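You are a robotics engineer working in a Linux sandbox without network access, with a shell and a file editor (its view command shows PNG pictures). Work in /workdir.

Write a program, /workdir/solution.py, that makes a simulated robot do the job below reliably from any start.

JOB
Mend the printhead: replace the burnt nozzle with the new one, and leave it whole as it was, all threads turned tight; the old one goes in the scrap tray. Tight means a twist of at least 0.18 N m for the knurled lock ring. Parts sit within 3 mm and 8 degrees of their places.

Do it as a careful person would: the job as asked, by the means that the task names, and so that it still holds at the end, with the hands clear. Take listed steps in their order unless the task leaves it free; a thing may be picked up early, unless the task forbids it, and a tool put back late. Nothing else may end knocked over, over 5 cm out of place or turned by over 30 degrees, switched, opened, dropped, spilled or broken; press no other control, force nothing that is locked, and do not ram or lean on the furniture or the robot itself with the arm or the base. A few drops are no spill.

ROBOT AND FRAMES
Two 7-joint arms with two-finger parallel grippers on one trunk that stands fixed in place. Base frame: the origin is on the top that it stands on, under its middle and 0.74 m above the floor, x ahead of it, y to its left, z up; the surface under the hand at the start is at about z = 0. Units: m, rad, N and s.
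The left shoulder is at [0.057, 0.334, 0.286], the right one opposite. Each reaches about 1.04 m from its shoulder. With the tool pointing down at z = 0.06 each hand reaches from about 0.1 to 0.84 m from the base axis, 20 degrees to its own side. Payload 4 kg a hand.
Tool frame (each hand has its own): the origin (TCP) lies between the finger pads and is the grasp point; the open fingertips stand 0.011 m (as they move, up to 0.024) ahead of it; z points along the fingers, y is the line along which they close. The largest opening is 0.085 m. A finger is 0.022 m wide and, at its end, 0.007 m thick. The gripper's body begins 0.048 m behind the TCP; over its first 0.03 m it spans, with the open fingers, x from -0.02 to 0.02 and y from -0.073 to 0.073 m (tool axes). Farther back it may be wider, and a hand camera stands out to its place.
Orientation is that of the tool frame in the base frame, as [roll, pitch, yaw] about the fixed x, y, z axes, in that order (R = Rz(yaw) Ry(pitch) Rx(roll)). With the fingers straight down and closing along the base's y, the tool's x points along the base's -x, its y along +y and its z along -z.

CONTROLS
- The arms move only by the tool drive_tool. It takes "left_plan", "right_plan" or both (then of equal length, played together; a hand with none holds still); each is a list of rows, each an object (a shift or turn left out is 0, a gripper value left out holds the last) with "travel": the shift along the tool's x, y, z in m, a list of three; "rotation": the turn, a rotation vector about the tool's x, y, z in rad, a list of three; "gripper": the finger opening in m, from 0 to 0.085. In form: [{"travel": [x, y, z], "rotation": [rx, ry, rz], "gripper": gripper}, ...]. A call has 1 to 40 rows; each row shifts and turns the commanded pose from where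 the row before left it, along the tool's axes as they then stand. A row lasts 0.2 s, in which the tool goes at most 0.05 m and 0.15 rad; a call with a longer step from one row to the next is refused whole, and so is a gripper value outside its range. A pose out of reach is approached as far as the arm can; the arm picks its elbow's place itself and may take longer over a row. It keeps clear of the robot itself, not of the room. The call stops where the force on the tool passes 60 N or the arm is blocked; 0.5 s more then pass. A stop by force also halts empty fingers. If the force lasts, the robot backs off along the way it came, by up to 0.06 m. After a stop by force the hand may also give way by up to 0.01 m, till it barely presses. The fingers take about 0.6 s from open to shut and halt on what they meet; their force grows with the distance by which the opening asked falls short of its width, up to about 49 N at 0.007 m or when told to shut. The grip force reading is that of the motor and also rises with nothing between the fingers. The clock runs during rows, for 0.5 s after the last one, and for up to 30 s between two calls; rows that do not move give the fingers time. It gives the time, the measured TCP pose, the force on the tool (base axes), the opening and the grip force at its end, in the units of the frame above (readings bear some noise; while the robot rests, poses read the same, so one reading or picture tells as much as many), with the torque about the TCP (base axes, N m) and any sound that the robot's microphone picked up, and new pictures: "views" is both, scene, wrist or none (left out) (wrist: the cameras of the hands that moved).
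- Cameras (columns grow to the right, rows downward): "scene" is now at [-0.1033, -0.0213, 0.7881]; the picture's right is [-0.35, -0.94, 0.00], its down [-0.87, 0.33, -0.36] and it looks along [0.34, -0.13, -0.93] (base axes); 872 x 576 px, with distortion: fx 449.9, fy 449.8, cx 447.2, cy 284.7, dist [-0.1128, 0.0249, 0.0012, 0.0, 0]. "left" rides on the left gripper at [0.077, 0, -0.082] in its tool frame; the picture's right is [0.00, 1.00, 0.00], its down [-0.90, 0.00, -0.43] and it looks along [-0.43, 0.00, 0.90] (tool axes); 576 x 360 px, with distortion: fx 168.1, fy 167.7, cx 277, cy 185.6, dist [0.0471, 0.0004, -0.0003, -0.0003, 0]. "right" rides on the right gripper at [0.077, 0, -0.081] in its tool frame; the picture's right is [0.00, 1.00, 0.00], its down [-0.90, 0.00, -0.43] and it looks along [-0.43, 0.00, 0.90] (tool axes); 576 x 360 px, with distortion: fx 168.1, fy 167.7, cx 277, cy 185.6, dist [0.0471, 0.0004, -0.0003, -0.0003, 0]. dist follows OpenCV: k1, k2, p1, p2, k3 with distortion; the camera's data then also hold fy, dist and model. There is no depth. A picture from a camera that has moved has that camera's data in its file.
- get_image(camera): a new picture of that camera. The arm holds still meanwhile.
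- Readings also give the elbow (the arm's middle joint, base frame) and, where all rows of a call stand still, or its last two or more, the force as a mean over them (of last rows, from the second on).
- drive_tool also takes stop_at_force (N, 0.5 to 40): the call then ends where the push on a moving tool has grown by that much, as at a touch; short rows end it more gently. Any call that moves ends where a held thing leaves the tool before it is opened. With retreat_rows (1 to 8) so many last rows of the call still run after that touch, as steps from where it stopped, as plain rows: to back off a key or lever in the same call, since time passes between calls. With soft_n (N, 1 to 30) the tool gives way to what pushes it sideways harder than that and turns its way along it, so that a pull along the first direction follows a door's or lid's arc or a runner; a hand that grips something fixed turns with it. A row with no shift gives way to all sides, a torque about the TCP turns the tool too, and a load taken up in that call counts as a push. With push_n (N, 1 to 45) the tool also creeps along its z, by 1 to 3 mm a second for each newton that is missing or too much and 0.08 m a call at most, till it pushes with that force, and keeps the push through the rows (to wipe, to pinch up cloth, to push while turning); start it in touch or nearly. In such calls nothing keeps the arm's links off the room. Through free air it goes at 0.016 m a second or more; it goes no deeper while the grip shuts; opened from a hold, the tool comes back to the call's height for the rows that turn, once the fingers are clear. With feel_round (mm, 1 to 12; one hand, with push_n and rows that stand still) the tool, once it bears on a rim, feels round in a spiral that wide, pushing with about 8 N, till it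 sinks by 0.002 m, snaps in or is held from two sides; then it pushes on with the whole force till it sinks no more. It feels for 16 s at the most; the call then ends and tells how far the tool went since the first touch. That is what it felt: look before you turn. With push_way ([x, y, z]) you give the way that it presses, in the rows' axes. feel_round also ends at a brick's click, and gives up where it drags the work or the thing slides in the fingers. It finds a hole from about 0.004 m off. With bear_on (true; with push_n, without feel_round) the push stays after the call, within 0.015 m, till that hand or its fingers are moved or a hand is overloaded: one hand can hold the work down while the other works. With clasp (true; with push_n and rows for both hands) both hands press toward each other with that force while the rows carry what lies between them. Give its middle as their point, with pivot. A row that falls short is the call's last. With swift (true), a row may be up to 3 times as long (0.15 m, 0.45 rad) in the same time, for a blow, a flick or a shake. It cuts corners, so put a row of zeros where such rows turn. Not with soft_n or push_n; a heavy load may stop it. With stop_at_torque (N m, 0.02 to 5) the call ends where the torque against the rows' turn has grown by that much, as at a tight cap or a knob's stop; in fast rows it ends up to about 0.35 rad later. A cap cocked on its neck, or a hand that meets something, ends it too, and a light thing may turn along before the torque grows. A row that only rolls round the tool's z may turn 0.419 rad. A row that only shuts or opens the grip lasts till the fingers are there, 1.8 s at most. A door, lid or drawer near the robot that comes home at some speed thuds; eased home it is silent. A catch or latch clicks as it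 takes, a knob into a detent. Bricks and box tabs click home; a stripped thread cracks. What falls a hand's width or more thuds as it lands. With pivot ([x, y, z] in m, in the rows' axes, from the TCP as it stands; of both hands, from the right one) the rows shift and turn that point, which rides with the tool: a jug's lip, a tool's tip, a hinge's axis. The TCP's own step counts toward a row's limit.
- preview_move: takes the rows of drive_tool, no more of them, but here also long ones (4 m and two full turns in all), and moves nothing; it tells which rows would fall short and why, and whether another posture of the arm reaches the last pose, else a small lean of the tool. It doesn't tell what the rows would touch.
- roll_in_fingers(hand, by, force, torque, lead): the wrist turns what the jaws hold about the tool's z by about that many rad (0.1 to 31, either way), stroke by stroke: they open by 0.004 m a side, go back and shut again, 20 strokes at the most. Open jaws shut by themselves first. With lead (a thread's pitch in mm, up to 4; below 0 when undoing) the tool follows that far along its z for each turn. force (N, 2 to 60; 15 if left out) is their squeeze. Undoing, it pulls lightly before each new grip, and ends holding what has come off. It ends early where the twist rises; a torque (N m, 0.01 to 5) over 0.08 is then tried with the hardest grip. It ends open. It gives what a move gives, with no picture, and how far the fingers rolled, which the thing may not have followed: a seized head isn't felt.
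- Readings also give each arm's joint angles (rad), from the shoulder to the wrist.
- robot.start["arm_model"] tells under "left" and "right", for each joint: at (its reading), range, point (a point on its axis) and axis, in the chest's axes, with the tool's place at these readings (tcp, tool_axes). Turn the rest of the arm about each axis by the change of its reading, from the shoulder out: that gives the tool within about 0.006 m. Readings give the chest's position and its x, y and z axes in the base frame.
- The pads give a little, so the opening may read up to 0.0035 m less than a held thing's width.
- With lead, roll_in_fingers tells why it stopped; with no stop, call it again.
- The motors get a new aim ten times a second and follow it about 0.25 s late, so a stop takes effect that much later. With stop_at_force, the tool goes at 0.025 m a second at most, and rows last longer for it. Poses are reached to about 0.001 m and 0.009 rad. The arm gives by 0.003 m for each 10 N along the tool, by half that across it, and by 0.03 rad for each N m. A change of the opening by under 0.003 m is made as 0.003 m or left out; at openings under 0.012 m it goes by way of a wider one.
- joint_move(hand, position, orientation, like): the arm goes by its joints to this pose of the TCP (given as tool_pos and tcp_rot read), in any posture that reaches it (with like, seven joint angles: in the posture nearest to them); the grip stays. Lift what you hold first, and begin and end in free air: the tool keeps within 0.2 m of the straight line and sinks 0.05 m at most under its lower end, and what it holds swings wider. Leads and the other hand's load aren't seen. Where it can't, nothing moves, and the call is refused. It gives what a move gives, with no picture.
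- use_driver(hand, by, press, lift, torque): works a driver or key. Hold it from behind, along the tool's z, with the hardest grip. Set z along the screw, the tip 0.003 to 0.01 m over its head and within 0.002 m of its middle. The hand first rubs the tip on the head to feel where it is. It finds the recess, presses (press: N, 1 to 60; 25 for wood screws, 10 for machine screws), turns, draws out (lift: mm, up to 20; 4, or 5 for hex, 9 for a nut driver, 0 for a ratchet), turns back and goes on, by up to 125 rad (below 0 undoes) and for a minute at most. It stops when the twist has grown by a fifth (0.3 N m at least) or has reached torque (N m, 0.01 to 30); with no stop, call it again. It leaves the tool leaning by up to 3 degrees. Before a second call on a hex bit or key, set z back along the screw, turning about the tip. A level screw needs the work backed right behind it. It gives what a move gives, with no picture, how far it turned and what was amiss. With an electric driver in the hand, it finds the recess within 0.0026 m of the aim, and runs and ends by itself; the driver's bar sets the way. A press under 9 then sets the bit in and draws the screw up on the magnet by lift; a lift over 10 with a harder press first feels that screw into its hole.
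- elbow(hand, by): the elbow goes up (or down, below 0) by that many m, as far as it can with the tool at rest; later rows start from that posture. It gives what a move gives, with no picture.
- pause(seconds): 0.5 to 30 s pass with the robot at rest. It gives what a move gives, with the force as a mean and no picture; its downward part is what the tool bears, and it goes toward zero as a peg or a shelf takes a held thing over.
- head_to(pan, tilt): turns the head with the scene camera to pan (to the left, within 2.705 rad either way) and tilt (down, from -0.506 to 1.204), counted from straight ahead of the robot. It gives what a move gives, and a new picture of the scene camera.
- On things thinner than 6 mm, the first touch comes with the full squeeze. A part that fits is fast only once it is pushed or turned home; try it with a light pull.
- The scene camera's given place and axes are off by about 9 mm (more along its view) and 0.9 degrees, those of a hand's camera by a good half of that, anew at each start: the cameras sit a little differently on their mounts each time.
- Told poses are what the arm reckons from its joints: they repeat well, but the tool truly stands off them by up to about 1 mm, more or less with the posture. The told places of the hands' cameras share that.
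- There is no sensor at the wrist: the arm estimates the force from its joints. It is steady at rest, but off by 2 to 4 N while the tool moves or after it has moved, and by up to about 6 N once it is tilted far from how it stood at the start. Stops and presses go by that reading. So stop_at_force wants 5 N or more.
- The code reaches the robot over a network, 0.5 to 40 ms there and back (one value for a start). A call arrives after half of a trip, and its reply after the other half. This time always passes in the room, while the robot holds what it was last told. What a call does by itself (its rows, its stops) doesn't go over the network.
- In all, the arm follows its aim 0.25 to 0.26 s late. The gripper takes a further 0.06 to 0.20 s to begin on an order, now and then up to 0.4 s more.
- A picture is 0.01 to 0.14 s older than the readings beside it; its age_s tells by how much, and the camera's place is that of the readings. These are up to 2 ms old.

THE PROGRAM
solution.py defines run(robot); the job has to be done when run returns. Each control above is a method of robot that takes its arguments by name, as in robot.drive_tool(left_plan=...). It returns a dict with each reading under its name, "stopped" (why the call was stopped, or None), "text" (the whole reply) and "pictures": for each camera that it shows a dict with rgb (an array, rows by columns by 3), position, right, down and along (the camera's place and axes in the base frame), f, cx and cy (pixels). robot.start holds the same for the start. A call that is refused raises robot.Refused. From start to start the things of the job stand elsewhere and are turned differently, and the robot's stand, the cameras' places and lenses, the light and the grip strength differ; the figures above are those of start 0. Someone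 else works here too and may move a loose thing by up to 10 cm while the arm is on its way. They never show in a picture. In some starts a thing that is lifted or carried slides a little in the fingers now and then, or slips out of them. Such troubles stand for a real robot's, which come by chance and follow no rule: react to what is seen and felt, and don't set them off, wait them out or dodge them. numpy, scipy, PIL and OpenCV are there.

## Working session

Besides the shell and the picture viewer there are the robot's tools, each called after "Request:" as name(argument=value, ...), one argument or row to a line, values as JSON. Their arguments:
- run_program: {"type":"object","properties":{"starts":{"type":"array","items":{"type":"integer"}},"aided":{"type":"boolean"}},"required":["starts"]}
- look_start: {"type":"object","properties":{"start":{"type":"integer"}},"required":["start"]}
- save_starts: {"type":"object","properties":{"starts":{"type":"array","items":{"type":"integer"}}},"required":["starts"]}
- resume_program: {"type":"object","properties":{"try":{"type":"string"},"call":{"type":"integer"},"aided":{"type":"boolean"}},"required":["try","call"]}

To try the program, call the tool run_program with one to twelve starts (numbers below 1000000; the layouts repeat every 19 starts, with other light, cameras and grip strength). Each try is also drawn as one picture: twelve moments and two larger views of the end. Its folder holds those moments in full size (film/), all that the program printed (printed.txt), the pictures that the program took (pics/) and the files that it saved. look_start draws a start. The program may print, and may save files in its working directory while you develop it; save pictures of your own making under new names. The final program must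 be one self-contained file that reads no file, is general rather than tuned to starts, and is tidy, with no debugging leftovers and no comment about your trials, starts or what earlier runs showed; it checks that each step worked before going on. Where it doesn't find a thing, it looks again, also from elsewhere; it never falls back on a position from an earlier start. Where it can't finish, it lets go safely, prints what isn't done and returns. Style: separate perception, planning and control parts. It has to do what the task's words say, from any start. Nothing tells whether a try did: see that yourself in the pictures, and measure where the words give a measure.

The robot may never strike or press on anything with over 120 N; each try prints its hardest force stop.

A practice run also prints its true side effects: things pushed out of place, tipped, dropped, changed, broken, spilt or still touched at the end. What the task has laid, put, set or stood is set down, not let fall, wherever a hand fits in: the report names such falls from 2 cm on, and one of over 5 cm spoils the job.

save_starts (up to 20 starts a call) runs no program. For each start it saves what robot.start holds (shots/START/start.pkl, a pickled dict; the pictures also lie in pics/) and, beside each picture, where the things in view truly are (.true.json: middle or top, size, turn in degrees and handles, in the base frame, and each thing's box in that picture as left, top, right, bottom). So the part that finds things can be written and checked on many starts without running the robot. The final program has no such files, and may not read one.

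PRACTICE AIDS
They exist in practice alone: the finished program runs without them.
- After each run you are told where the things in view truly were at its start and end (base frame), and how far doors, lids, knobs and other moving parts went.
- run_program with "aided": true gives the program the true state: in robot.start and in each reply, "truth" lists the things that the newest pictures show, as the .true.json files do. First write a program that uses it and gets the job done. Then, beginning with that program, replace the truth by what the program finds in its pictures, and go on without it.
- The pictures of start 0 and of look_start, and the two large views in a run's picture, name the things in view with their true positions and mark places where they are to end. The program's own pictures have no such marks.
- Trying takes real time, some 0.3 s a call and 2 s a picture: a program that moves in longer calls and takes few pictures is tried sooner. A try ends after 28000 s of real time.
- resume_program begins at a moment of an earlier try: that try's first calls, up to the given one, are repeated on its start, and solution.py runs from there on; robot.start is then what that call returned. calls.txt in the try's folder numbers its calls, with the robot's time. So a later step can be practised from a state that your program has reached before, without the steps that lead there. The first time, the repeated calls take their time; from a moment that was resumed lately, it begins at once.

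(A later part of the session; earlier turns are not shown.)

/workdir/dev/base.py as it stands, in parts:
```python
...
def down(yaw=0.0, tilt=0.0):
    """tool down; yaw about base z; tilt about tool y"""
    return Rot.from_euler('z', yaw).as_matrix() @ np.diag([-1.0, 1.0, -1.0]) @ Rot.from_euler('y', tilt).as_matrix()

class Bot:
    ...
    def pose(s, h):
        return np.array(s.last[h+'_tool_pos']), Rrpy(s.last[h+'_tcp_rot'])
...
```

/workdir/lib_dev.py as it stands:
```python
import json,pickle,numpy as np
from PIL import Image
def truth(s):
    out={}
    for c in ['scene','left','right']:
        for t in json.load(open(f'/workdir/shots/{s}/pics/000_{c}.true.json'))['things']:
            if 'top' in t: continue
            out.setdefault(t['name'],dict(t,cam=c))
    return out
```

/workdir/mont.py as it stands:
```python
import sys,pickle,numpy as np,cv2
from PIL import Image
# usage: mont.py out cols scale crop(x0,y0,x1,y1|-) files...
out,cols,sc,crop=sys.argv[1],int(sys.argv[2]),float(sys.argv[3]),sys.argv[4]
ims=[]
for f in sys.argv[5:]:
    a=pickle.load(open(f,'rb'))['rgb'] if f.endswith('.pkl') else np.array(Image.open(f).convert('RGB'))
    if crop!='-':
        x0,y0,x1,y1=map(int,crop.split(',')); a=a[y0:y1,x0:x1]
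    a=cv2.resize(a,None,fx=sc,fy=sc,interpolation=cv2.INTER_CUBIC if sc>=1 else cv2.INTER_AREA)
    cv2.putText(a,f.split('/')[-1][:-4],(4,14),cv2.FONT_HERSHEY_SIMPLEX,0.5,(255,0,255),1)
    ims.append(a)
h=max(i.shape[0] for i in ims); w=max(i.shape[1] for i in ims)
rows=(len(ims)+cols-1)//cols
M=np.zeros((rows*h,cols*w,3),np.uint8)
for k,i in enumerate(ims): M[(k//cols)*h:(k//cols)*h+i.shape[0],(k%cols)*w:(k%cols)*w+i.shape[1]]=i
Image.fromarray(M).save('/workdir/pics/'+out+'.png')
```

View /workdir/pics/a.png

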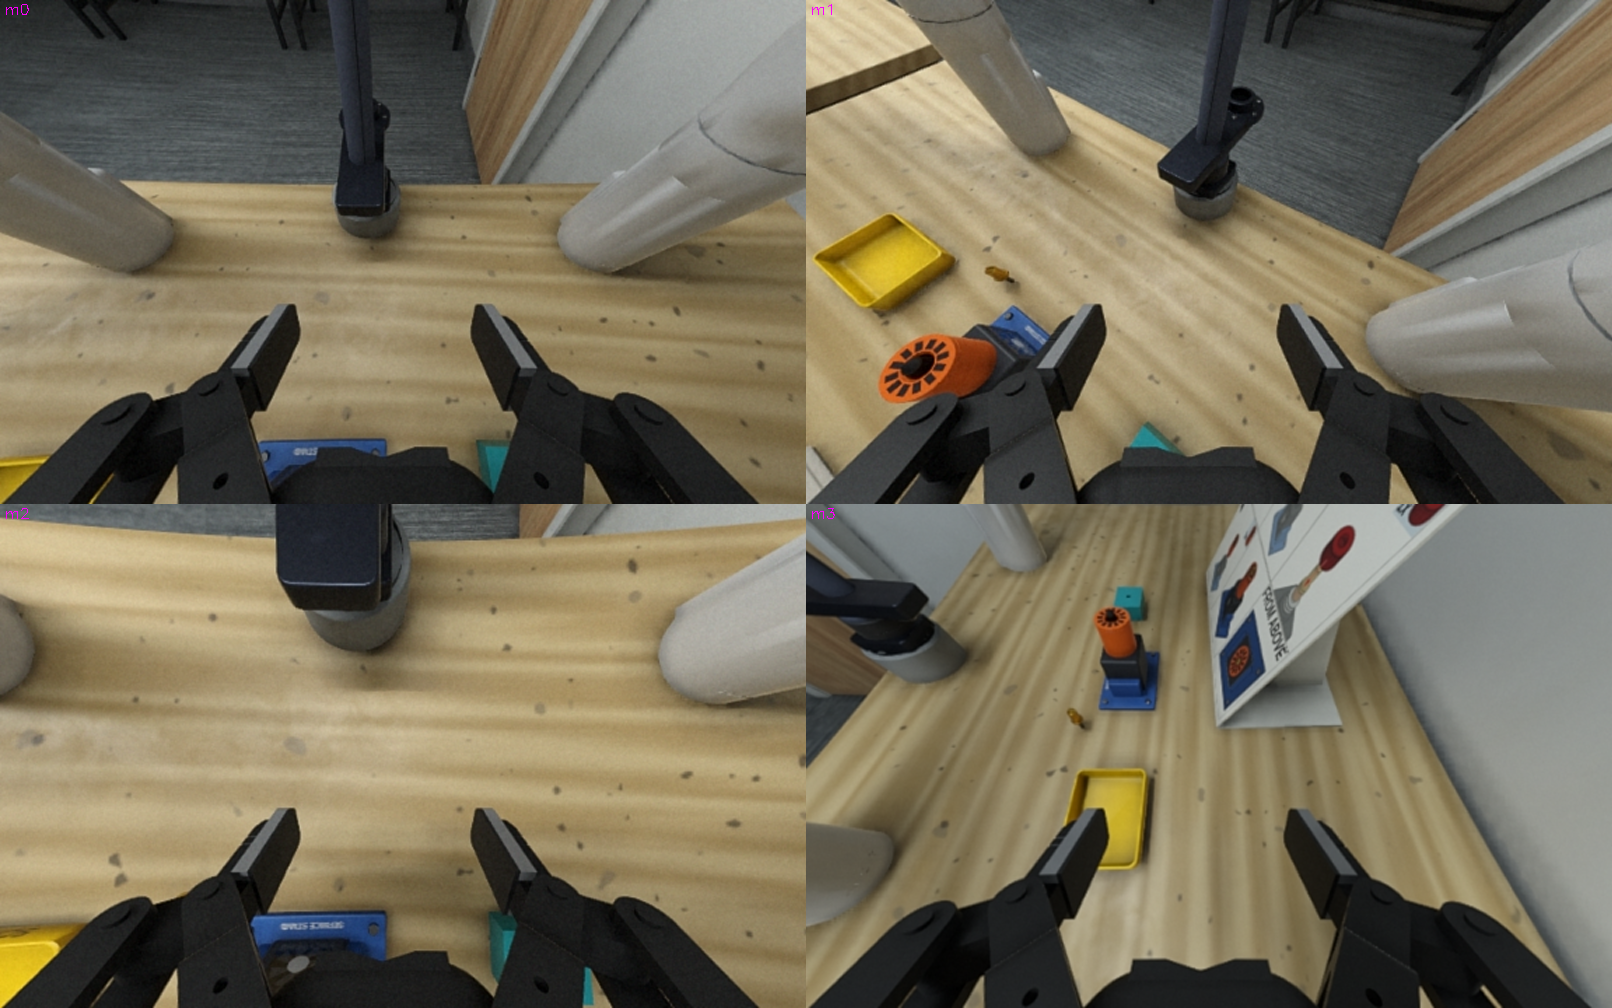

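```bash
cd /workdir; mkdir -p src; cat > src/00_head.py <<'E'
"""Replace the burnt nozzle of the printhead.

The fan duct is pulled off and the lock ring unscrewed, the burnt nozzle is laid
in the scrap tray, the new one is put in the socket, and ring and duct go back on.

Parts of this file: geometry, what the things look like, perception (pictures in,
poses out), planning (poses in, paths out), control (the robot's calls) and the job.
"""
import itertools
import math
from dataclasses import dataclass, field

import cv2
import numpy as np
from scipy.optimize import least_squares
from scipy.spatial.transform import Rotation

HANDS = ("left", "right")


class Trouble(Exception):
    """A step did not work."""


# ============================================================================
# Geometry
# ============================================================================

UP = np.array([0.0, 0.0, 1.0])
FINGERS_DOWN = np.diag([-1.0, 1.0, -1.0])


def vec(*values):
    return np.array(values, float)


def norm(v):
    return float(np.linalg.norm(v))


def unit(v):
    return v / (np.linalg.norm(v, axis=-1, keepdims=True) + 1e-12)


def wrap(angle):
    return (angle + np.pi) % (2 * np.pi) - np.pi


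def turn(rotation_vector):
    return Rotation.from_rotvec(rotation_vector).as_matrix()


def turn_vector(matrix):
    return Rotation.from_matrix(matrix).as_rotvec()


def about_z(angle):
    return turn(vec(0, 0, angle))


def about_y(angle):
    return turn(vec(0, angle, 0))


def angle_between(a, b):
    return math.atan2(norm(np.cross(a, b)), float(a @ b))


def swing(a, b):
    """The shortest turn from direction a to direction b, as a rotation vector."""
    normal = np.cross(a, b)
    if norm(normal) < 1e-9:
        normal = np.cross(a, vec(0.6, 0.8, 0.0))
    return unit(normal) * angle_between(a, b)


@dataclass
class Pose:
    """A frame: its origin p and its axes R (columns)."""
    p: np.ndarray
    R: np.ndarray = field(default_factory=lambda: np.eye(3))

    @property
    def axis(self):
        return self.R[:, 2]

    @property
    def tilt(self):
        return angle_between(self.axis, UP)

    def __matmul__(self, other):
        return Pose(self.p + self.R @ other.p, self.R @ other.R)

    def inverse(self):
        return Pose(-self.R.T @ self.p, self.R.T)

    def apply(self, points):
        return np.asarray(points) @ self.R.T + self.p

    def shifted(self, shift):
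        return Pose(self.p + shift, self.R)

    def spun(self, angle):
        return Pose(self.p, self.R @ about_z(angle))


def along(foot, axis):
    """The pose of a round thing from its foot and its axis."""
    return Pose(np.asarray(foot, float), turn(swing(UP, unit(np.asarray(axis, float)))))


def hand_pose(position, yaw, lean=0.0):
    """Fingers down, turned by yaw and leant about their closing line."""
    return Pose(np.asarray(position, float), about_z(yaw) @ FINGERS_DOWN @ about_y(lean))


@dataclass
class Box:
    pose: Pose
    half: np.ndarray

    def distance(self, points):
        excess = np.abs((points - self.pose.p) @ self.pose.R) - self.half
        return np.linalg.norm(np.maximum(excess, 0), axis=-1) + np.minimum(excess.max(-1), 0)


@dataclass
class Cylinder:
    """From its pose's origin along its axis."""
    pose: Pose
    radius: float
    length: float

    def distance(self, points):
        local = (points - self.pose.p) @ self.pose.R
        excess = np.stack([np.hypot(local[..., 0], local[..., 1]) - self.radius,
                           np.abs(local[..., 2] - self.length / 2) - self.length / 2], -1)
        return np.linalg.norm(np.maximum(excess, 0), axis=-1) + np.minimum(excess.max(-1), 0)


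def block(pose, low, high):
    """The box between two corners given in a frame."""
    low, high = np.asarray(low, float), np.asarray(high, float)
    return Box(Pose(pose.apply((low + high) / 2), pose.R), (high - low) / 2)


E
cat > dev/geo1.py <<'E'
import pickle,numpy as np,cv2,sys
sys.path.insert(0,'/workdir')
from lib_dev import *
def ray(d,u,v):
    K=np.array([[d['f'],0,d['cx']],[0,d['fy'],d['cy']],[0,0,1]])
    x=cv2.undistortPoints(np.array([[[u,v]]],float),K,np.array(d['dist'])).ravel()
    return d['right']*x[0]+d['down']*x[1]+d['along']
def onz(d,u,v,z=0):
    r=ray(d,u,v);return d['position']+r*(z-d['position'][2])/r[2]
np.set_printoptions(precision=3,suppress=True)
S=pickle.load(open('/workdir/shots/0/start.pkl','rb'));d=S['pictures']['scene']
print('table corners',onz(d,15,193),onz(d,543,34),onz(d,733,340))
print('leaflet foot',onz(d,242,191),onz(d,431,133), 'top-left at .265',onz(d,171,44,0.265))
S=pickle.load(open('/workdir/shots/1/start.pkl','rb'));d=S['pictures']['scene']
print('table corners',onz(d,1052-872,152),onz(d,1541-872,170),onz(d,1634-872,525),onz(d,906-872,475))
print('leaflet foot',onz(d,1198-872,221),onz(d,1378-872,224), 'top-left at .265',onz(d,1185-872,86,0.265))
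E
python3 dev/geo1.py; cd shots; python3 ../mont.py a 4 0.5 - {4,5,6,7,8,9,10,12,13,14,16,18}/pics/000_scene.png
```

```text
table corners [0.744 0.718 0.   ] [ 0.737 -0.596  0.   ] [-0.109 -0.592  0.   ]
leaflet foot [0.535 0.202 0.   ] [ 0.531 -0.221 -0.   ] top-left at .265 [0.677 0.199 0.265]
table corners [0.783 0.77  0.   ] [ 0.762 -0.538  0.   ] [-0.059 -0.53   0.   ] [-0.043  0.759  0.   ]
leaflet foot [0.552 0.312 0.   ] [ 0.559 -0.105  0.   ] top-left at .265 [0.687 0.306 0.265]
```

View /workdir/pics/a.png

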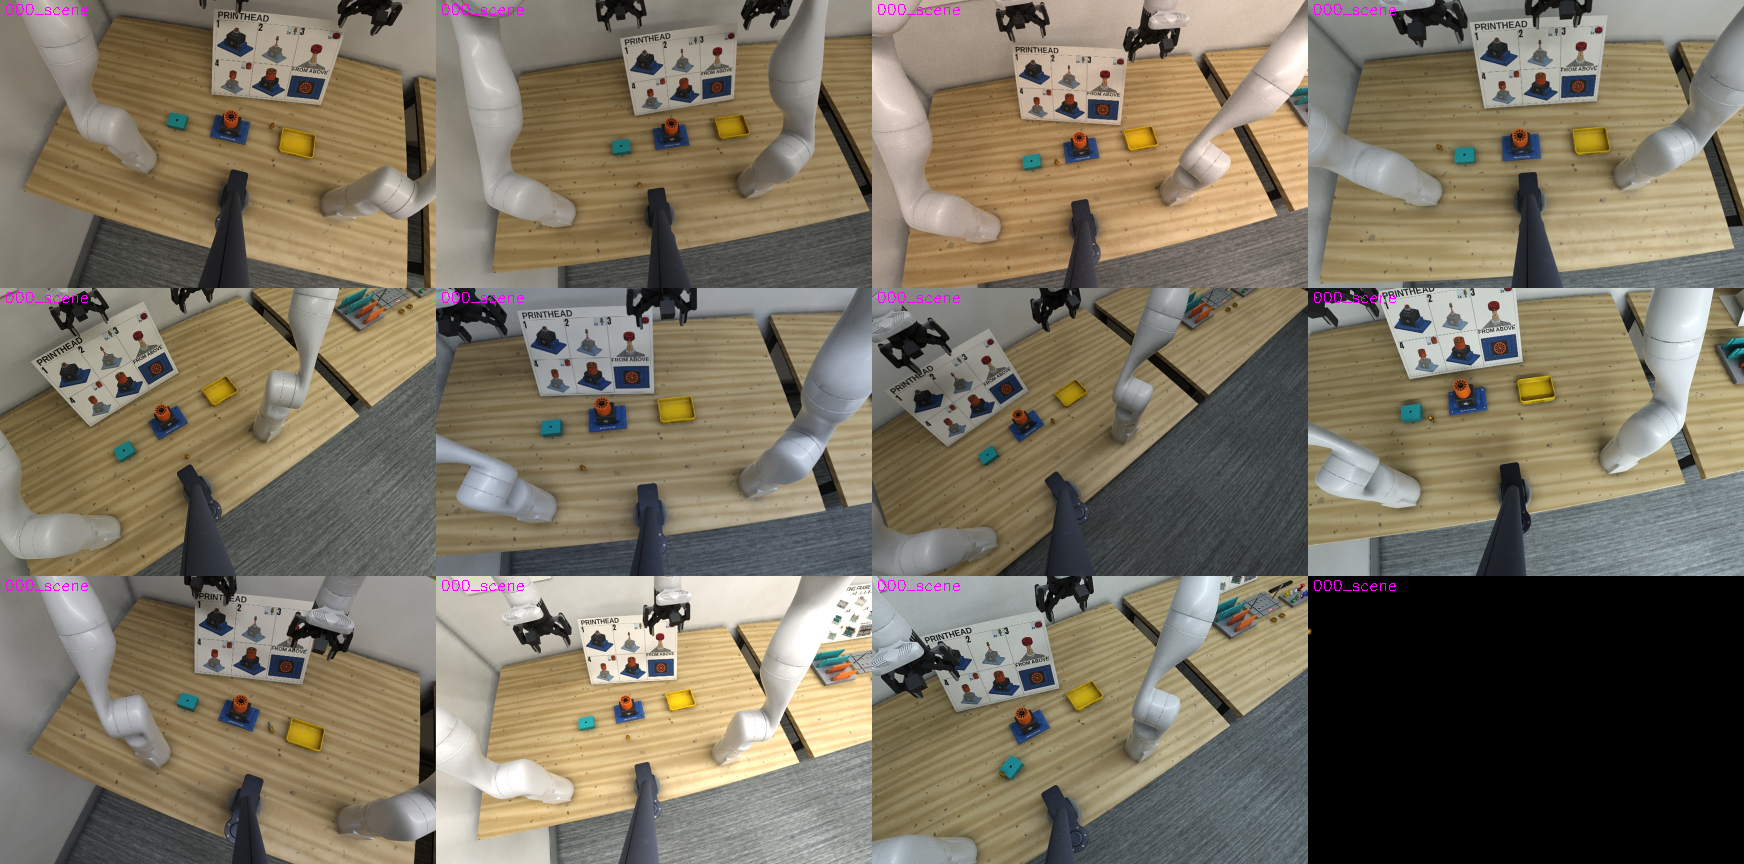

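```bash
cd /workdir; ls src dev; python3 -c "
import pickle,numpy as np
for s in range(19):
    d=pickle.load(open(f'shots/{s}/start.pkl','rb'))
    print(s,[(c,p['rgb'].reshape(-1,3).mean(0).round().tolist(),p['age_s']) for c,p in d['pictures'].items()])
"; cd shots;  python3 ../mont.py a 3 0.7 - 18/pics/000_scene.png 18/pics/000_left.png 18/pics/000_right.png
```

```text
dev:
base.py
e1.py
e2.py
e3.py
e4.py
geo1.py
kin0.py

src:
00_head.py
0 [('scene', [160.0, 147.0, 123.0], 0.024), ('right', [143.0, 133.0, 108.0], 0.03), ('left', [171.0, 161.0, 134.0], 0.049)]
1 [('scene', [136.0, 124.0, 101.0], 0.02), ('right', [137.0, 109.0, 76.0], 0.032), ('left', [108.0, 98.0, 76.0], 0.023)]
2 [('scene', [154.0, 138.0, 108.0], 0.109), ('right', [144.0, 127.0, 90.0], 0.116), ('left', [141.0, 130.0, 105.0], 0.097)]
3 [('scene', [144.0, 138.0, 120.0], 0.041), ('right', [117.0, 105.0, 82.0], 0.043), ('left', [132.0, 125.0, 107.0], 0.04)]
4 [('scene', [125.0, 111.0, 88.0], 0.029), ('right', [131.0, 123.0, 98.0], 0.015), ('left', [115.0, 108.0, 84.0], 0.043)]
5 [('scene', [123.0, 113.0, 95.0], 0.082), ('right', [117.0, 106.0, 88.0], 0.087), ('left', [112.0, 105.0, 91.0], 0.092)]
6 [('scene', [162.0, 139.0, 114.0], 0.068), ('right', [136.0, 119.0, 92.0], 0.075), ('left', [126.0, 112.0, 95.0], 0.078)]
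7 [('scene', [137.0, 130.0, 110.0], 0.044), ('right', [149.0, 143.0, 120.0], 0.028), ('left', [128.0, 119.0, 95.0], 0.038)]
8 [('scene', [123.0, 116.0, 94.0], 0.049), ('right', [144.0, 128.0, 101.0], 0.023), ('left', [120.0, 115.0, 99.0], 0.02)]
9 [('scene', [118.0, 115.0, 104.0], 0.113), ('right', [135.0, 127.0, 109.0], 0.104), ('left', [121.0, 118.0, 107.0], 0.094)]
10 [('scene', [96.0, 92.0, 80.0], 0.05), ('right', [121.0, 115.0, 94.0], 0.021), ('left', [115.0, 108.0, 89.0], 0.044)]
11 [('scene', [141.0, 129.0, 106.0], 0.119), ('right', [149.0, 129.0, 97.0], 0.123), ('left', [143.0, 129.0, 100.0], 0.104)]
12 [('scene', [139.0, 136.0, 118.0], 0.023), ('right', [146.0, 139.0, 117.0], 0.049), ('left', [166.0, 160.0, 138.0], 0.047)]
13 [('scene', [124.0, 115.0, 100.0], 0.109), ('right', [110.0, 94.0, 72.0], 0.11), ('left', [120.0, 108.0, 88.0], 0.112)]
14 [('scene', [189.0, 178.0, 155.0], 0.124), ('right', [132.0, 127.0, 102.0], 0.107), ('left', [132.0, 133.0, 111.0], 0.104)]
15 [('scene', [127.0, 118.0, 104.0], 0.091), ('right', [130.0, 117.0, 96.0], 0.113), ('left', [127.0, 118.0, 102.0], 0.109)]
16 [('scene', [126.0, 125.0, 110.0], 0.052), ('right', [125.0, 118.0, 97.0], 0.017), ('left', [137.0, 127.0, 105.0], 0.046)]
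17 [('scene', [128.0, 121.0, 101.0], 0.018), ('right', [113.0, 105.0, 85.0], 0.043), ('left', [113.0, 108.0, 89.0], 0.02)]
18 [('scene', [0.0, 0.0, 0.0], 0.04), ('right', [1.0, 1.0, 1.0], 0.044), ('left', [1.0, 1.0, 1.0], 0.033)]
```

View /workdir/pics/a.png

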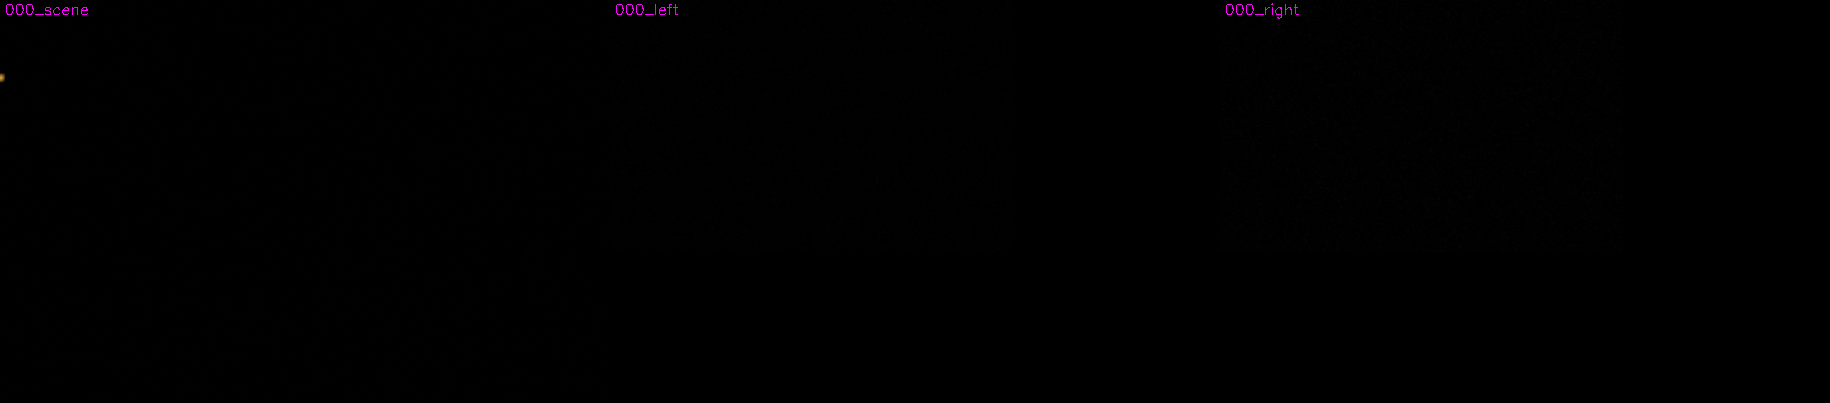

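```bash
cd /workdir; cat > dev/e5.py <<'E'
def run(robot):
    b=Bot(robot)
    print('start',[(c,round(float(p['rgb'].mean()),1)) for c,p in robot.start['pictures'].items()])
    for i in range(2):
        print([ (c,round(float(robot.get_image(camera=c)['pictures'][c]['rgb'].mean()),1)) for c in ['scene','left']])
        robot.pause(seconds=5)
    r=robot.head_to(pan=0,tilt=1.2); print(r['pictures']['scene']['rgb'].mean(), r['text'][-200:])
E
cat dev/base.py dev/e5.py > solution.py
```

```text
(no output)
```

Request:
run_program(
  starts=[18,37],
  aided=true,
)

```text
start 18: the program ran to its end; ended at 12 s after 7 calls; force stops 0; side effects: none; picture: runs/006_start18/film.png
truly, at the start (base frame, m): new nozzle middle [0.158, 0.343, 0.023], turned 46.0 degrees; knurled lock ring middle [0.29, 0.065, 0.094], turned -90.0 degrees; fan duct middle [0.29, 0.065, 0.087], turned -90.0 degrees; burnt nozzle middle [0.29, 0.065, 0.097], turned -90.0 degrees; scrap tray top [0.29, -0.175, 0.004], turned -90.0 degrees; printhead leaflet middle [0.486, 0.157, 0.133], turned -99.0 degrees; scrap tray middle [0.29, -0.175, 0.013], turned -90.0 degrees; nozzle holder middle [0.27, 0.255, 0.014], turned -90.0 degrees
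truly, at the end (base frame, m): new nozzle middle [0.158, 0.343, 0.023], turned 46.0 degrees; knurled lock ring middle [0.29, 0.065, 0.094], turned -90.0 degrees; fan duct middle [0.29, 0.065, 0.087], turned -90.0 degrees; burnt nozzle middle [0.29, 0.065, 0.097], turned -90.0 degrees; scrap tray top [0.29, -0.175, 0.004], turned -90.0 degrees; printhead leaflet middle [0.486, 0.157, 0.133], turned -99.0 degrees; scrap tray middle [0.29, -0.175, 0.013], turned -90.0 degrees; nozzle holder middle [0.27, 0.255, 0.014], turned -90.0 degrees
start [('scene', 0.2), ('right', 0.9), ('left', 0.6)]
[('scene', 0.2), ('left', 0.6)]
[('scene', 0.2), ('left', 0.6)]
0.26520159063880394 426, 1.302, 0.169, 1.457, 2.426]
right_elbow: [0.222, -0.286, 0.672]
chest position: [-0.0, 0.0, 0.2859]
chest axes: [[1.0, 0.0, 0.0], [0.0, 1.0, 0.0], [0.0, 0.0, 1.0]]
head pan, tilt: [-0.002, 1.199]

start 37: the program ran to its end; ended at 12 s after 7 calls; force stops 0; side effects: none; picture: runs/006_start37/film.png
truly, at the start (base frame, m): new nozzle middle [0.158, 0.343, 0.023], turned 46.0 degrees; knurled lock ring middle [0.29, 0.065, 0.094], turned -90.0 degrees; fan duct middle [0.29, 0.065, 0.087], turned -90.0 degrees; burnt nozzle middle [0.29, 0.065, 0.097], turned -90.0 degrees; scrap tray top [0.29, -0.175, 0.004], turned -90.0 degrees; printhead leaflet middle [0.486, 0.157, 0.133], turned -99.0 degrees; nozzle holder middle [0.27, 0.255, 0.014], turned -90.0 degrees; scrap tray middle [0.29, -0.175, 0.013], turned -90.0 degrees
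truly, at the end (base frame, m): new nozzle middle [0.158, 0.343, 0.023], turned 46.0 degrees; knurled lock ring middle [0.29, 0.065, 0.094], turned -90.0 degrees; fan duct middle [0.29, 0.065, 0.087], turned -90.0 degrees; burnt nozzle middle [0.29, 0.065, 0.097], turned -90.0 degrees; scrap tray top [0.29, -0.175, 0.004], turned -90.0 degrees; printhead leaflet middle [0.486, 0.157, 0.133], turned -99.0 degrees; nozzle holder middle [0.27, 0.255, 0.014], turned -90.0 degrees; scrap tray middle [0.29, -0.175, 0.013], turned -90.0 degrees
start [('scene', 112.8), ('right', 101.3), ('left', 107.5)]
[('scene', 112.8), ('left', 101.4)]
[('scene', 112.8), ('left', 102.4)]
105.9096943488787 14, 0.202, 1.358, 2.414]
right_elbow: [0.2261, -0.2991, 0.671]
chest position: [0.0001, -0.0001, 0.2858]
chest axes: [[1.0, 0.0, 0.0], [0.0, 1.0, 0.0], [0.0, 0.0, 1.0]]
head pan, tilt: [-0.002, 1.199]
```

```bash
cd /workdir; python3 -c "
import pickle,numpy as np,cv2
from PIL import Image
d=pickle.load(open('shots/18/start.pkl','rb'))
ims=[]
for c,p in d['pictures'].items():
    a=cv2.GaussianBlur(p['rgb'].astype(np.float32),(0,0),3); print(c,np.percentile(p['rgb'],[50,90,99,100]))
    lo,hi=np.percentile(a,[1,99.5]); ims.append(cv2.resize(np.clip((a-lo)/(hi-lo)*255,0,255).astype(np.uint8),(480,300)))
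f=np.array(Image.open('runs/006_start18/film/00_0s.png').convert('RGB')); ims.append(cv2.resize(f,(480,300)))
Image.fromarray(np.hstack(ims)).save('pics/a.png')
"
```

```text
scene [  0.   1.   2. 209.]
right [ 0.  3.  5. 11.]
left [0. 2. 4. 9.]
```

View /workdir/pics/a.png

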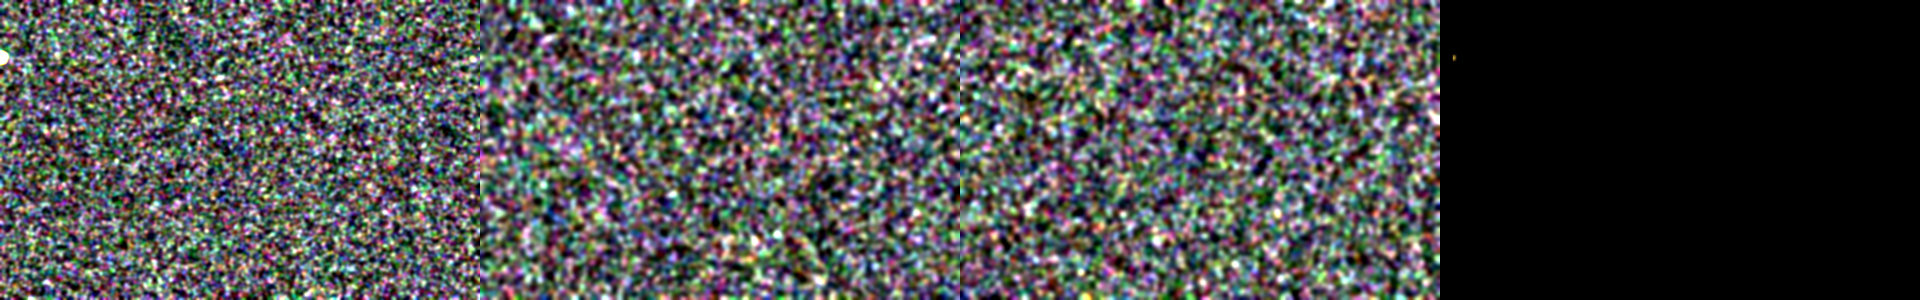

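Request:
save_starts(
  starts=[19,20,21,22,23,24,25,26,27,28,29,30,31,32,33,34,35,36,37,56],
)

```text
shots/19: start.pkl, pics/000_scene.true.json, pics/000_right.true.json, pics/000_left.true.json
shots/20: start.pkl, pics/000_scene.true.json, pics/000_right.true.json, pics/000_left.true.json
shots/21: start.pkl, pics/000_scene.true.json, pics/000_right.true.json, pics/000_left.true.json
shots/22: start.pkl, pics/000_scene.true.json, pics/000_right.true.json, pics/000_left.true.json
shots/23: start.pkl, pics/000_scene.true.json, pics/000_right.true.json, pics/000_left.true.json
shots/24: start.pkl, pics/000_scene.true.json, pics/000_right.true.json, pics/000_left.true.json
shots/25: start.pkl, pics/000_scene.true.json, pics/000_right.true.json, pics/000_left.true.json
shots/26: start.pkl, pics/000_scene.true.json, pics/000_right.true.json, pics/000_left.true.json
shots/27: start.pkl, pics/000_scene.true.json, pics/000_right.true.json, pics/000_left.true.json
shots/28: start.pkl, pics/000_scene.true.json, pics/000_right.true.json, pics/000_left.true.json
shots/29: start.pkl, pics/000_scene.true.json, pics/000_right.true.json, pics/000_left.true.json
shots/30: start.pkl, pics/000_scene.true.json, pics/000_right.true.json, pics/000_left.true.json
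shots/31: start.pkl, pics/000_scene.true.json, pics/000_right.true.json, pics/000_left.true.json
shots/32: start.pkl, pics/000_scene.true.json, pics/000_right.true.json, pics/000_left.true.json
shots/33: start.pkl, pics/000_scene.true.json, pics/000_right.true.json, pics/000_left.true.json
shots/34: start.pkl, pics/000_scene.true.json, pics/000_right.true.json, pics/000_left.true.json
shots/35: start.pkl, pics/000_scene.true.json, pics/000_right.true.json, pics/000_left.true.json
shots/36: start.pkl, pics/000_scene.true.json, pics/000_right.true.json, pics/000_left.true.json
shots/37: start.pkl, pics/000_scene.true.json, pics/000_right.true.json, pics/000_left.true.json
shots/56: start.pkl, pics/000_scene.true.json, pics/000_right.true.json, pics/000_left.true.json
```

```bash
cd /workdir; cat > src/30_planning.py <<'E'
# ============================================================================
# Planning
# ============================================================================

TABLE = block(Pose(np.zeros(3)), (-2, -2, -1), (2, 2, 0))
MAST = [Cylinder(Pose(vec(0, 0, 0)), 0.047, 0.06),
        block(Pose(np.zeros(3)), (-0.12, -0.024, 0.06), (0.043, 0.024, 0.115)),
        Cylinder(Pose(vec(-0.042, 0, 0.1)), 0.024, 0.8)]


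def tips_ahead(opening):
    """How far the fingertips stand ahead of the TCP at this opening."""
    link = 0.05715
    return 0.024 - link + math.sqrt(link ** 2 - (opening / 2 - 0.0062) ** 2)


def hand_spheres(opening):
    """Spheres (x, y, z, radius in the tool frame) that fill fingers, gripper and camera."""
    tip, half = tips_ahead(opening), opening / 2
    spheres = []
    for side in (-1, 1):
        for back, x in itertools.product((0.0035, 0.011, 0.019, 0.027), (-0.0075, 0.0, 0.0075)):
            spheres.append((x, side * (half + 0.0035), tip - back, 0.0037))
        for x in (-0.004, 0.004):
            spheres.append((x, side * (half + 0.007), tip - 0.022, 0.007))
        spheres.append((0, side * (half + 0.010), tip - 0.036, 0.013))
        spheres.append((0, side * (half + 0.014), tip - 0.052, 0.017))
        spheres.append((0, side * (half / 2 + 0.031), -0.066, 0.021))
        spheres.append((0, side * (half / 4 + 0.042), -0.088, 0.021))
        spheres.append((0.058, side * 0.024, -0.175, 0.025))
    spheres += [(0, 0, z, 0.045) for z in (-0.105, -0.14, -0.18, -0.22, -0.265, -0.31)]
    spheres += [(0.08, 0, -0.092, 0.023), (0.055, 0, -0.11, 0.02)]
    return np.array(spheres)


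def clearance(centres, radii, obstacles):
    """The least gap between spheres (..., n, 3) and obstacles, for each set of spheres."""
    gap = np.full(centres.shape[:-2], np.inf)
    for obstacle in obstacles:
        gap = np.minimum(gap, (obstacle.distance(centres) - radii).min(-1))
    return gap


@dataclass
class Spheres:
    centres: np.ndarray
    radii: np.ndarray

    def distance(self, points):
        apart = np.linalg.norm(points[..., None, :] - self.centres, axis=-1)
        return (apart - self.radii).min(-1)


def split_zyz(matrices):
    """Angles a, b, c with matrix = Rz(a) Ry(b) Rz(c) and a within a quarter turn of zero."""
    m = matrices
    a = np.arctan2(m[:, 1, 2], m[:, 0, 2])
    b = np.arccos(np.clip(m[:, 2, 2], -1, 1))
    c = np.arctan2(m[:, 2, 1], -m[:, 2, 0])
    flip = np.abs(a) > np.pi / 2
    return np.where(flip, wrap(a + np.pi), a), np.where(flip, -b, b), np.where(flip, wrap(c + np.pi), c)


class ArmModel:
    """Kinematics of one arm. Plans use the posture in which the elbow is highest."""

    MARGINS = vec(0.05, 0.15, 0.1, 0.06, 0.1, 0.08, 0.3)

    def __init__(self, model, chest):
        self.model, self.chest = model, np.array(chest)
        self.limits = np.array(model["range"])
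        tool, joints, axes = self.forward(np.zeros(7))
        self.signs = np.sign(axes.sum(1))
        self.shoulder = vec(*joints[0, :2], joints[1, 2])
        self.upper, self.fore, self.wrist = np.diff([*joints[[1, 3, 5], 2], tool.p[2]])
        self.tool_at_zero = tool.R
        self.pillar = Cylinder(Pose(self.shoulder * (1, 1, 0)), 0.05, self.shoulder[2] + 0.05)

    def forward(self, angles):
        """The tool's pose, and a point and the axis of each joint."""
        frame, joints, axes = Pose(self.chest), [], []
        for angle, at, point, axis in zip(angles, *(self.model[k] for k in ("at", "point", "axis"))):
            point, axis = np.array(point), unit(np.array(axis))
            joints.append(frame.apply(point))
            axes.append(frame.R @ axis)
            R = turn(axis * (angle - at))
            frame = frame @ Pose(point - R @ point, R)
        tool = frame @ Pose(np.array(self.model["tcp"]), np.array(self.model["tool_axes"]).T)
        return tool, np.array(joints), np.array(axes)

    def solve(self, positions, orientations):
        """Joint angles, elbows and wrists for many poses, and whether each is in reach."""
        wrists = positions - self.wrist * orientations[:, :, 2]
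        line = wrists - self.shoulder
        span = np.linalg.norm(line, axis=1, keepdims=True)
        ahead = (self.upper ** 2 - self.fore ** 2 + span ** 2) / (2 * span)
        aside = np.sqrt(np.maximum(self.upper ** 2 - ahead ** 2, 1e-6))
        line = line / span
        elbows = self.shoulder + ahead * line + aside * unit(UP - line[:, 2:] * line)
        upper, fore = unit(elbows - self.shoulder), unit(wrists - elbows)
        hinge = unit(np.cross(upper, fore))
        forearm = np.stack([np.cross(hinge, fore), hinge, fore], -1)
        heading = np.arctan2(-hinge[:, 0], hinge[:, 1])
        raised = np.arctan2(upper[:, 0] * np.cos(heading) + upper[:, 1] * np.sin(heading), upper[:, 2])
        bend = np.arccos(np.clip((upper * fore).sum(1), -1, 1))
        wrist = split_zyz(forearm.transpose(0, 2, 1) @ orientations @ self.tool_at_zero.T)
        angles = np.stack([heading, raised, 0 * bend, bend, *wrist], 1) * self.signs
        within = (angles > self.limits[:, 0] + self.MARGINS) & (angles < self.limits[:, 1] - self.MARGINS)
        return angles, elbows, wrists, within.all(1) & (bend > 0.4)

    def posture(self, pose):
        return self.solve(pose.p[None], pose.R[None])[0][0]

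    def link_spheres(self, elbows, wrists):
        steps = np.linspace(0, 1, 6)[None, 1:, None]
        upper = self.shoulder + steps * (elbows - self.shoulder)[:, None]
        fore = elbows[:, None] + steps * (wrists - elbows)[:, None]
        return np.concatenate([upper, fore], 1), np.full(10, 0.052)

    def body(self, angles, opening):
        """The whole arm as an obstacle for the other one."""
        tool, joints, _ = self.forward(angles)
        links, radii = self.link_spheres(joints[3][None], joints[5][None])
        hand = hand_spheres(opening)
        hand = np.vstack([hand[hand[:, 3] > 0.015], (0, 0, -0.01, 0.04)])
        return Spheres(np.vstack([links[0], tool.apply(hand[:, :3])]), np.r_[radii, hand[:, 3]] + 0.01)

    def heading(self, pose):
        """Where the wrist lies, seen from the shoulder."""
        line = pose.p - self.wrist * pose.axis - self.shoulder
        return math.atan2(line[1], line[0])

    def outward(self, position, twist=0.0):
        """Fingers down with the last joint at `twist` from the middle of its range."""
        pose = hand_pose(position, 0.0)
        return hand_pose(position, self.heading(pose) + np.pi + twist)

    def describe(self, pose):
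        """A pose as its slant from fingers-down and its twist from the outward turn."""
        slant = swing(-UP, pose.axis)
        level = turn(-slant) @ pose.R @ FINGERS_DOWN
        return slant, wrap(math.atan2(level[1, 0], level[0, 0]) - self.heading(pose) - np.pi)


class Planner:
    """Finds clear poses and paths for one arm among the given obstacles."""

    def __init__(self, arm, obstacles, opening, load=None):
        self.arm, self.obstacles = arm, obstacles
        self.spheres = hand_spheres(opening)
        if load is not None:
            self.spheres = np.vstack([self.spheres, load])

    def room(self, poses):
        """The gap that hand and arm leave at each pose; -1 where it is out of reach."""
        positions = np.array([pose.p for pose in poses])
        orientations = np.array([pose.R for pose in poses])
        _, elbows, wrists, in_reach = self.arm.solve(positions, orientations)
        gap = np.full(len(poses), -1.0)
        if in_reach.any():
            hand = positions[in_reach, None] + self.spheres[:, :3] @ orientations[in_reach].transpose(0, 2, 1)
            links = self.arm.link_spheres(elbows[in_reach], wrists[in_reach])
            gap[in_reach] = np.minimum(clearance(hand, self.spheres[:, 3], self.obstacles + [self.arm.pillar]),
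                                       clearance(*links, self.obstacles))
        return gap

    def path(self, start, goal, margin=0.015):
        """The lowest clear way: up, across while the hand turns, and down. None if there is none."""
        ends = self.room([start, goal])
        if ends[1] < -0.002:
            return None
        best, best_room = None, 0.0
        top = max(start.p[2], goal.p[2])
        heights = [None, top] + [h for h in (0.09, 0.13, 0.17, 0.21, 0.26, 0.32) if h > top + 0.01]
        for height, bulge in itertools.product(heights, (0.0, 0.06, -0.06, 0.13, -0.13)):
            poses = self._candidate(start, goal, height, bulge)
            places = np.array([pose.p for pose in poses])
            allowed = np.minimum.reduce([ends[0] + 0.15 * np.linalg.norm(places - start.p, axis=1),
                                         ends[1] + 0.15 * np.linalg.norm(places - goal.p, axis=1),
                                         np.full(len(poses), margin)])
            room = self.room(poses)
            if not self._smooth(poses):
                continue
            if (room >= allowed - 0.002).all():
                return poses
            if room.min() > best_room:
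                best, best_room = poses, room.min()
        return best

    def _candidate(self, start, goal, height, bulge):
        first, last = start, goal
        if height is not None:
            first, last = (pose.shifted(UP * (height - pose.p[2])) for pose in (start, goal))
        (slant0, twist0), (slant1, twist1) = self.arm.describe(first), self.arm.describe(last)
        aside = bulge * unit(np.cross(UP, last.p - first.p))
        count = 2 + int(max((norm(last.p - first.p) + 2 * abs(bulge)) / 0.02,
                            abs(twist1 - twist0) / 0.1, norm(slant1 - slant0) / 0.06))
        across = []
        for s in np.linspace(0, 1, count)[1:-1]:
            place = first.p + s * (last.p - first.p) + aside * math.sin(math.pi * s)
            slant = turn(slant0 + s * (slant1 - slant0))
            yaw = self.arm.heading(Pose(place, slant @ FINGERS_DOWN)) + np.pi + twist0 + s * (twist1 - twist0)
            across.append(Pose(place, slant @ about_z(yaw) @ FINGERS_DOWN))
        return straight(start, first, 0.02) + across + [last] + straight(last, goal, 0.02)

    def _smooth(self, poses):
        angles = self.arm.solve(np.array([p.p for p in poses]), np.array([p.R for p in poses]))[0]
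        return len(poses) < 2 or np.abs(np.diff(angles, axis=0)).max() < 0.8


def straight(start, goal, step, turn_step=0.12):
    """Poses on the straight line after start, up to goal."""
    shift, rotation = goal.p - start.p, turn_vector(start.R.T @ goal.R)
    count = math.ceil(max(norm(shift) / step, norm(rotation) / turn_step) - 1e-6)
    return [Pose(start.p + shift * k / count, start.R @ turn(rotation * k / count)) for k in range(1, count + 1)]


E
cat > src/40_control.py <<'E'
# ============================================================================
# Control
# ============================================================================


class Rig:
    """The robot, with its newest readings."""

    def __init__(self, robot):
        self.robot, self.readings = robot, robot.start
        self.hands = {name: Hand(self, name) for name in HANDS}

    def call(self, control, **arguments):
        try:
            reply = getattr(self.robot, control)(**arguments)
        except self.robot.Refused as refusal:
            raise Trouble(f"{control} was refused: {refusal}") from refusal
        if "left_tool_pos" in reply:
            self.readings = reply
        return reply

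    def other(self, hand):
        return next(h for h in self.hands.values() if h is not hand)


class Hand:
    """One arm with its gripper. `aim` is the pose that it was last told."""

    def __init__(self, rig, name):
        self.rig, self.name = rig, name
        self.arm = ArmModel(rig.readings["arm_model"][name], rig.readings["chest position"])
        self.aim = self.pose

    def _reading(self, key):
        return self.rig.readings[f"{self.name}_{key}"]

    @property
    def pose(self):
        return Pose(np.array(self._reading("tool_pos")),
                    Rotation.from_euler("xyz", self._reading("tcp_rot")).as_matrix())

    @property
    def force(self):
        return np.array(self._reading("contact_force"))

    @property
    def opening(self):
        return self._reading("grip_width")

    @property
    def angles(self):
        return np.array(self._reading("joint angles"))

    def _rows(self, poses, step):
        rows, here = [], self.aim
        for pose in poses:
            for there in straight(here, pose, step, 0.14):
                rows.append(({"travel": (here.R.T @ (there.p - here.p)).tolist(),
                              "rotation": turn_vector(here.R.T @ there.R).tolist()}, there))
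                here = there
        return rows

    def _drive(self, rows, **options):
        return self.rig.call("drive_tool", **{f"{self.name}_plan": rows}, **options)

    def can_follow(self, poses):
        rows = [row for row, _ in self._rows(poses, 0.04)][:40]
        return not rows or "fall short" not in self.rig.call("preview_move", **{f"{self.name}_plan": rows})["text"]

    def follow(self, poses, step=0.04, **options):
        """Drive through the poses. Returns why the move ended early, or None."""
        rows = self._rows(poses, step)
        for first in range(0, len(rows), 40):
            batch = rows[first:first + 40]
            reply = self._drive([row for row, _ in batch], **options)
            short = "out of reach" in reply["text"]
            if reply["stopped"] or short:
                self.aim = self.pose
                return reply["stopped"] or "out of reach"
            self.aim = batch[-1][1]
        return None

    def move(self, poses, step=0.04):
        """Drive through free air."""
        stopped = self.follow(poses, step)
        if stopped:
            raise Trouble(f"the {self.name} hand did not get there: {stopped}")

    def settle(self, goal):
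        """Go to a pose nearby and take out what the arm falls short of it."""
        self.move([goal], 0.015)
        for _ in range(3):
            error = self.pose.inverse() @ goal
            if norm(error.p) < 0.0003 and norm(turn_vector(error.R)) < 0.006:
                break
            self._drive([{"travel": np.clip(error.p, -0.02, 0.02).tolist(),
                          "rotation": np.clip(turn_vector(error.R), -0.05, 0.05).tolist()}])
        self.aim = goal

    def feel(self, shift, force=6.0, step=0.004):
        """Shift till something is touched. Returns whether it was."""
        stopped = self.follow([self.aim.shifted(shift)], step, stop_at_force=force)
        if stopped == "out of reach":
            raise Trouble(f"the {self.name} hand is at the end of its reach")
        return stopped is not None

    def press(self, direction, force, rows=5, **options):
        """Push with a steady force from where the tool is."""
        way = (self.pose.R.T @ direction).tolist()
        reply = self._drive([{}] * rows, push_n=force, push_way=way, **options)
        self.aim = self.pose
        return reply

    def jump(self, goal):
        """Go by the joints to the pose, in the posture that the plans use."""
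        self.rig.call("joint_move", hand=self.name, position=goal.p.tolist(),
                      orientation=Rotation.from_matrix(goal.R).as_euler("xyz").tolist(),
                      like=self.arm.posture(goal).tolist())
        self.aim = goal if norm(self.pose.p - goal.p) < 0.003 else self.pose

    def raise_elbow(self):
        elbow = self.arm.solve(self.pose.p[None], self.pose.R[None])[1][0]
        if norm(elbow - np.array(self._reading("elbow"))) > 0.06:
            self.rig.call("elbow", hand=self.name, by=0.3)

    def set_opening(self, opening):
        self._drive([{"gripper": float(np.clip(opening, 0.0, 0.085))}])

    def roll(self, angle, **options):
        """Turn what is between the fingers. Returns the robot's report."""
        reply = self.rig.call("roll_in_fingers", hand=self.name, by=angle, **options)
        self.aim = self.pose
        return reply


E
cat > dev/dbg.py <<'E'
import pickle as _pk
def _short(v):
    return ' '.join(f'{x:.4f}' for x in v)
def instrument(rig, verbose=True):
    orig = rig.call
    rig.ncalls = 0
    def call(control, **kw):
        r = orig(control, **kw); rig.ncalls += 1
        extra = [l for l in r['text'].split('\n') if not l.startswith(('left_','right_','chest','head','time','left joints','right joints'))]
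        if control in ('get_image',): return r
        h = kw.get('hand') or ('left' if 'left_plan' in kw else 'right' if 'right_plan' in kw else None)
        opts = {k: (np.round(v,3).tolist() if not isinstance(v,(str,bool)) else v) for k,v in kw.items() if not k.endswith('_plan') and k not in('hand','like','orientation','position')}
        if h and h+'_tool_pos' in r:
            print(f"  #{rig.ncalls} {r['time']} {control[:5]} {h[0]} n{len(kw.get(h+'_plan',[]))} {opts or ''} p {_short(r[h+'_tool_pos'])} r {r[h+'_tcp_rot']} F {r[h+'_contact_force']} w {r[h+'_grip_width']} g {r[h+'_grasp_force']} q7 {r[h+'_joint angles'][6]}", str(extra)[:330] if extra else '')
        elif 'short' in r['text']: print(f'  #{rig.ncalls}', control, r['text'][-230:])
        return r
    rig.call = call
def tthing(reply, name):
    for t in reply.get('truth') or []:
        if t['name']==name and 'centre' in t: return t
E
python3 -c "
import pickle,os
from lib_dev import *
for s in list(range(19,38))+[56]:
    d=pickle.load(open(f'shots/{s}/start.pkl','rb')); t=truth(s)['new nozzle']
    print(s,[round(p['rgb'].mean()) for c,p in d['pictures'].items()],t['centre'],t['tilt'],t['yaw'],end=' | ')
"
```

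```text
19 [130, 107, 113] [0.158, 0.051, 0.023] 0 -156.0 | 20 [118, 126, 111] [0.18, 0.06, 0.023] 0 156.0 | 21 [148, 118, 116] [0.141, 0.274, 0.029] 10 -74.0 | 22 [175, 125, 118] [0.124, 0.27, 0.023] 0 -169.0 | 23 [128, 122, 115] [0.281, -0.077, 0.023] 0 -176.0 | 24 [143, 118, 125] [0.115, 0.053, 0.023] 0 105.0 | 25 [151, 124, 155] [0.249, 0.063, 0.023] 0 -51.0 | 26 [125, 110, 114] [0.205, 0.293, 0.023] 0 -159.0 | 27 [112, 129, 117] [0.124, -0.028, 0.023] 0 -147.0 | 28 [128, 120, 114] [0.165, 0.196, 0.023] 0 133.0 | 29 [124, 119, 123] [0.275, -0.133, 0.023] 0 106.0 | 30 [118, 106, 141] [0.075, 0.063, 0.023] 0 -150.0 | 31 [140, 132, 146] [0.284, 0.236, 0.023] 0 79.0 | 32 [146, 145, 132] [0.28, -0.005, 0.008] 98 122.0 | 33 [123, 107, 101] [0.212, 0.037, 0.023] 0 -73.0 | 34 [122, 132, 118] [0.339, -0.014, 0.023] 0 85.0 | 35 [141, 128, 122] [0.214, 0.116, 0.031] 0 39.0 | 36 [140, 142, 170] [0.063, 0.104, 0.023] 0 150.0 | 37 [113, 101, 108] [0.158, 0.343, 0.023] 0 46.0 | 56 [130, 115, 114] [0.158, 0.343, 0.023] 0 46.0 | 
```

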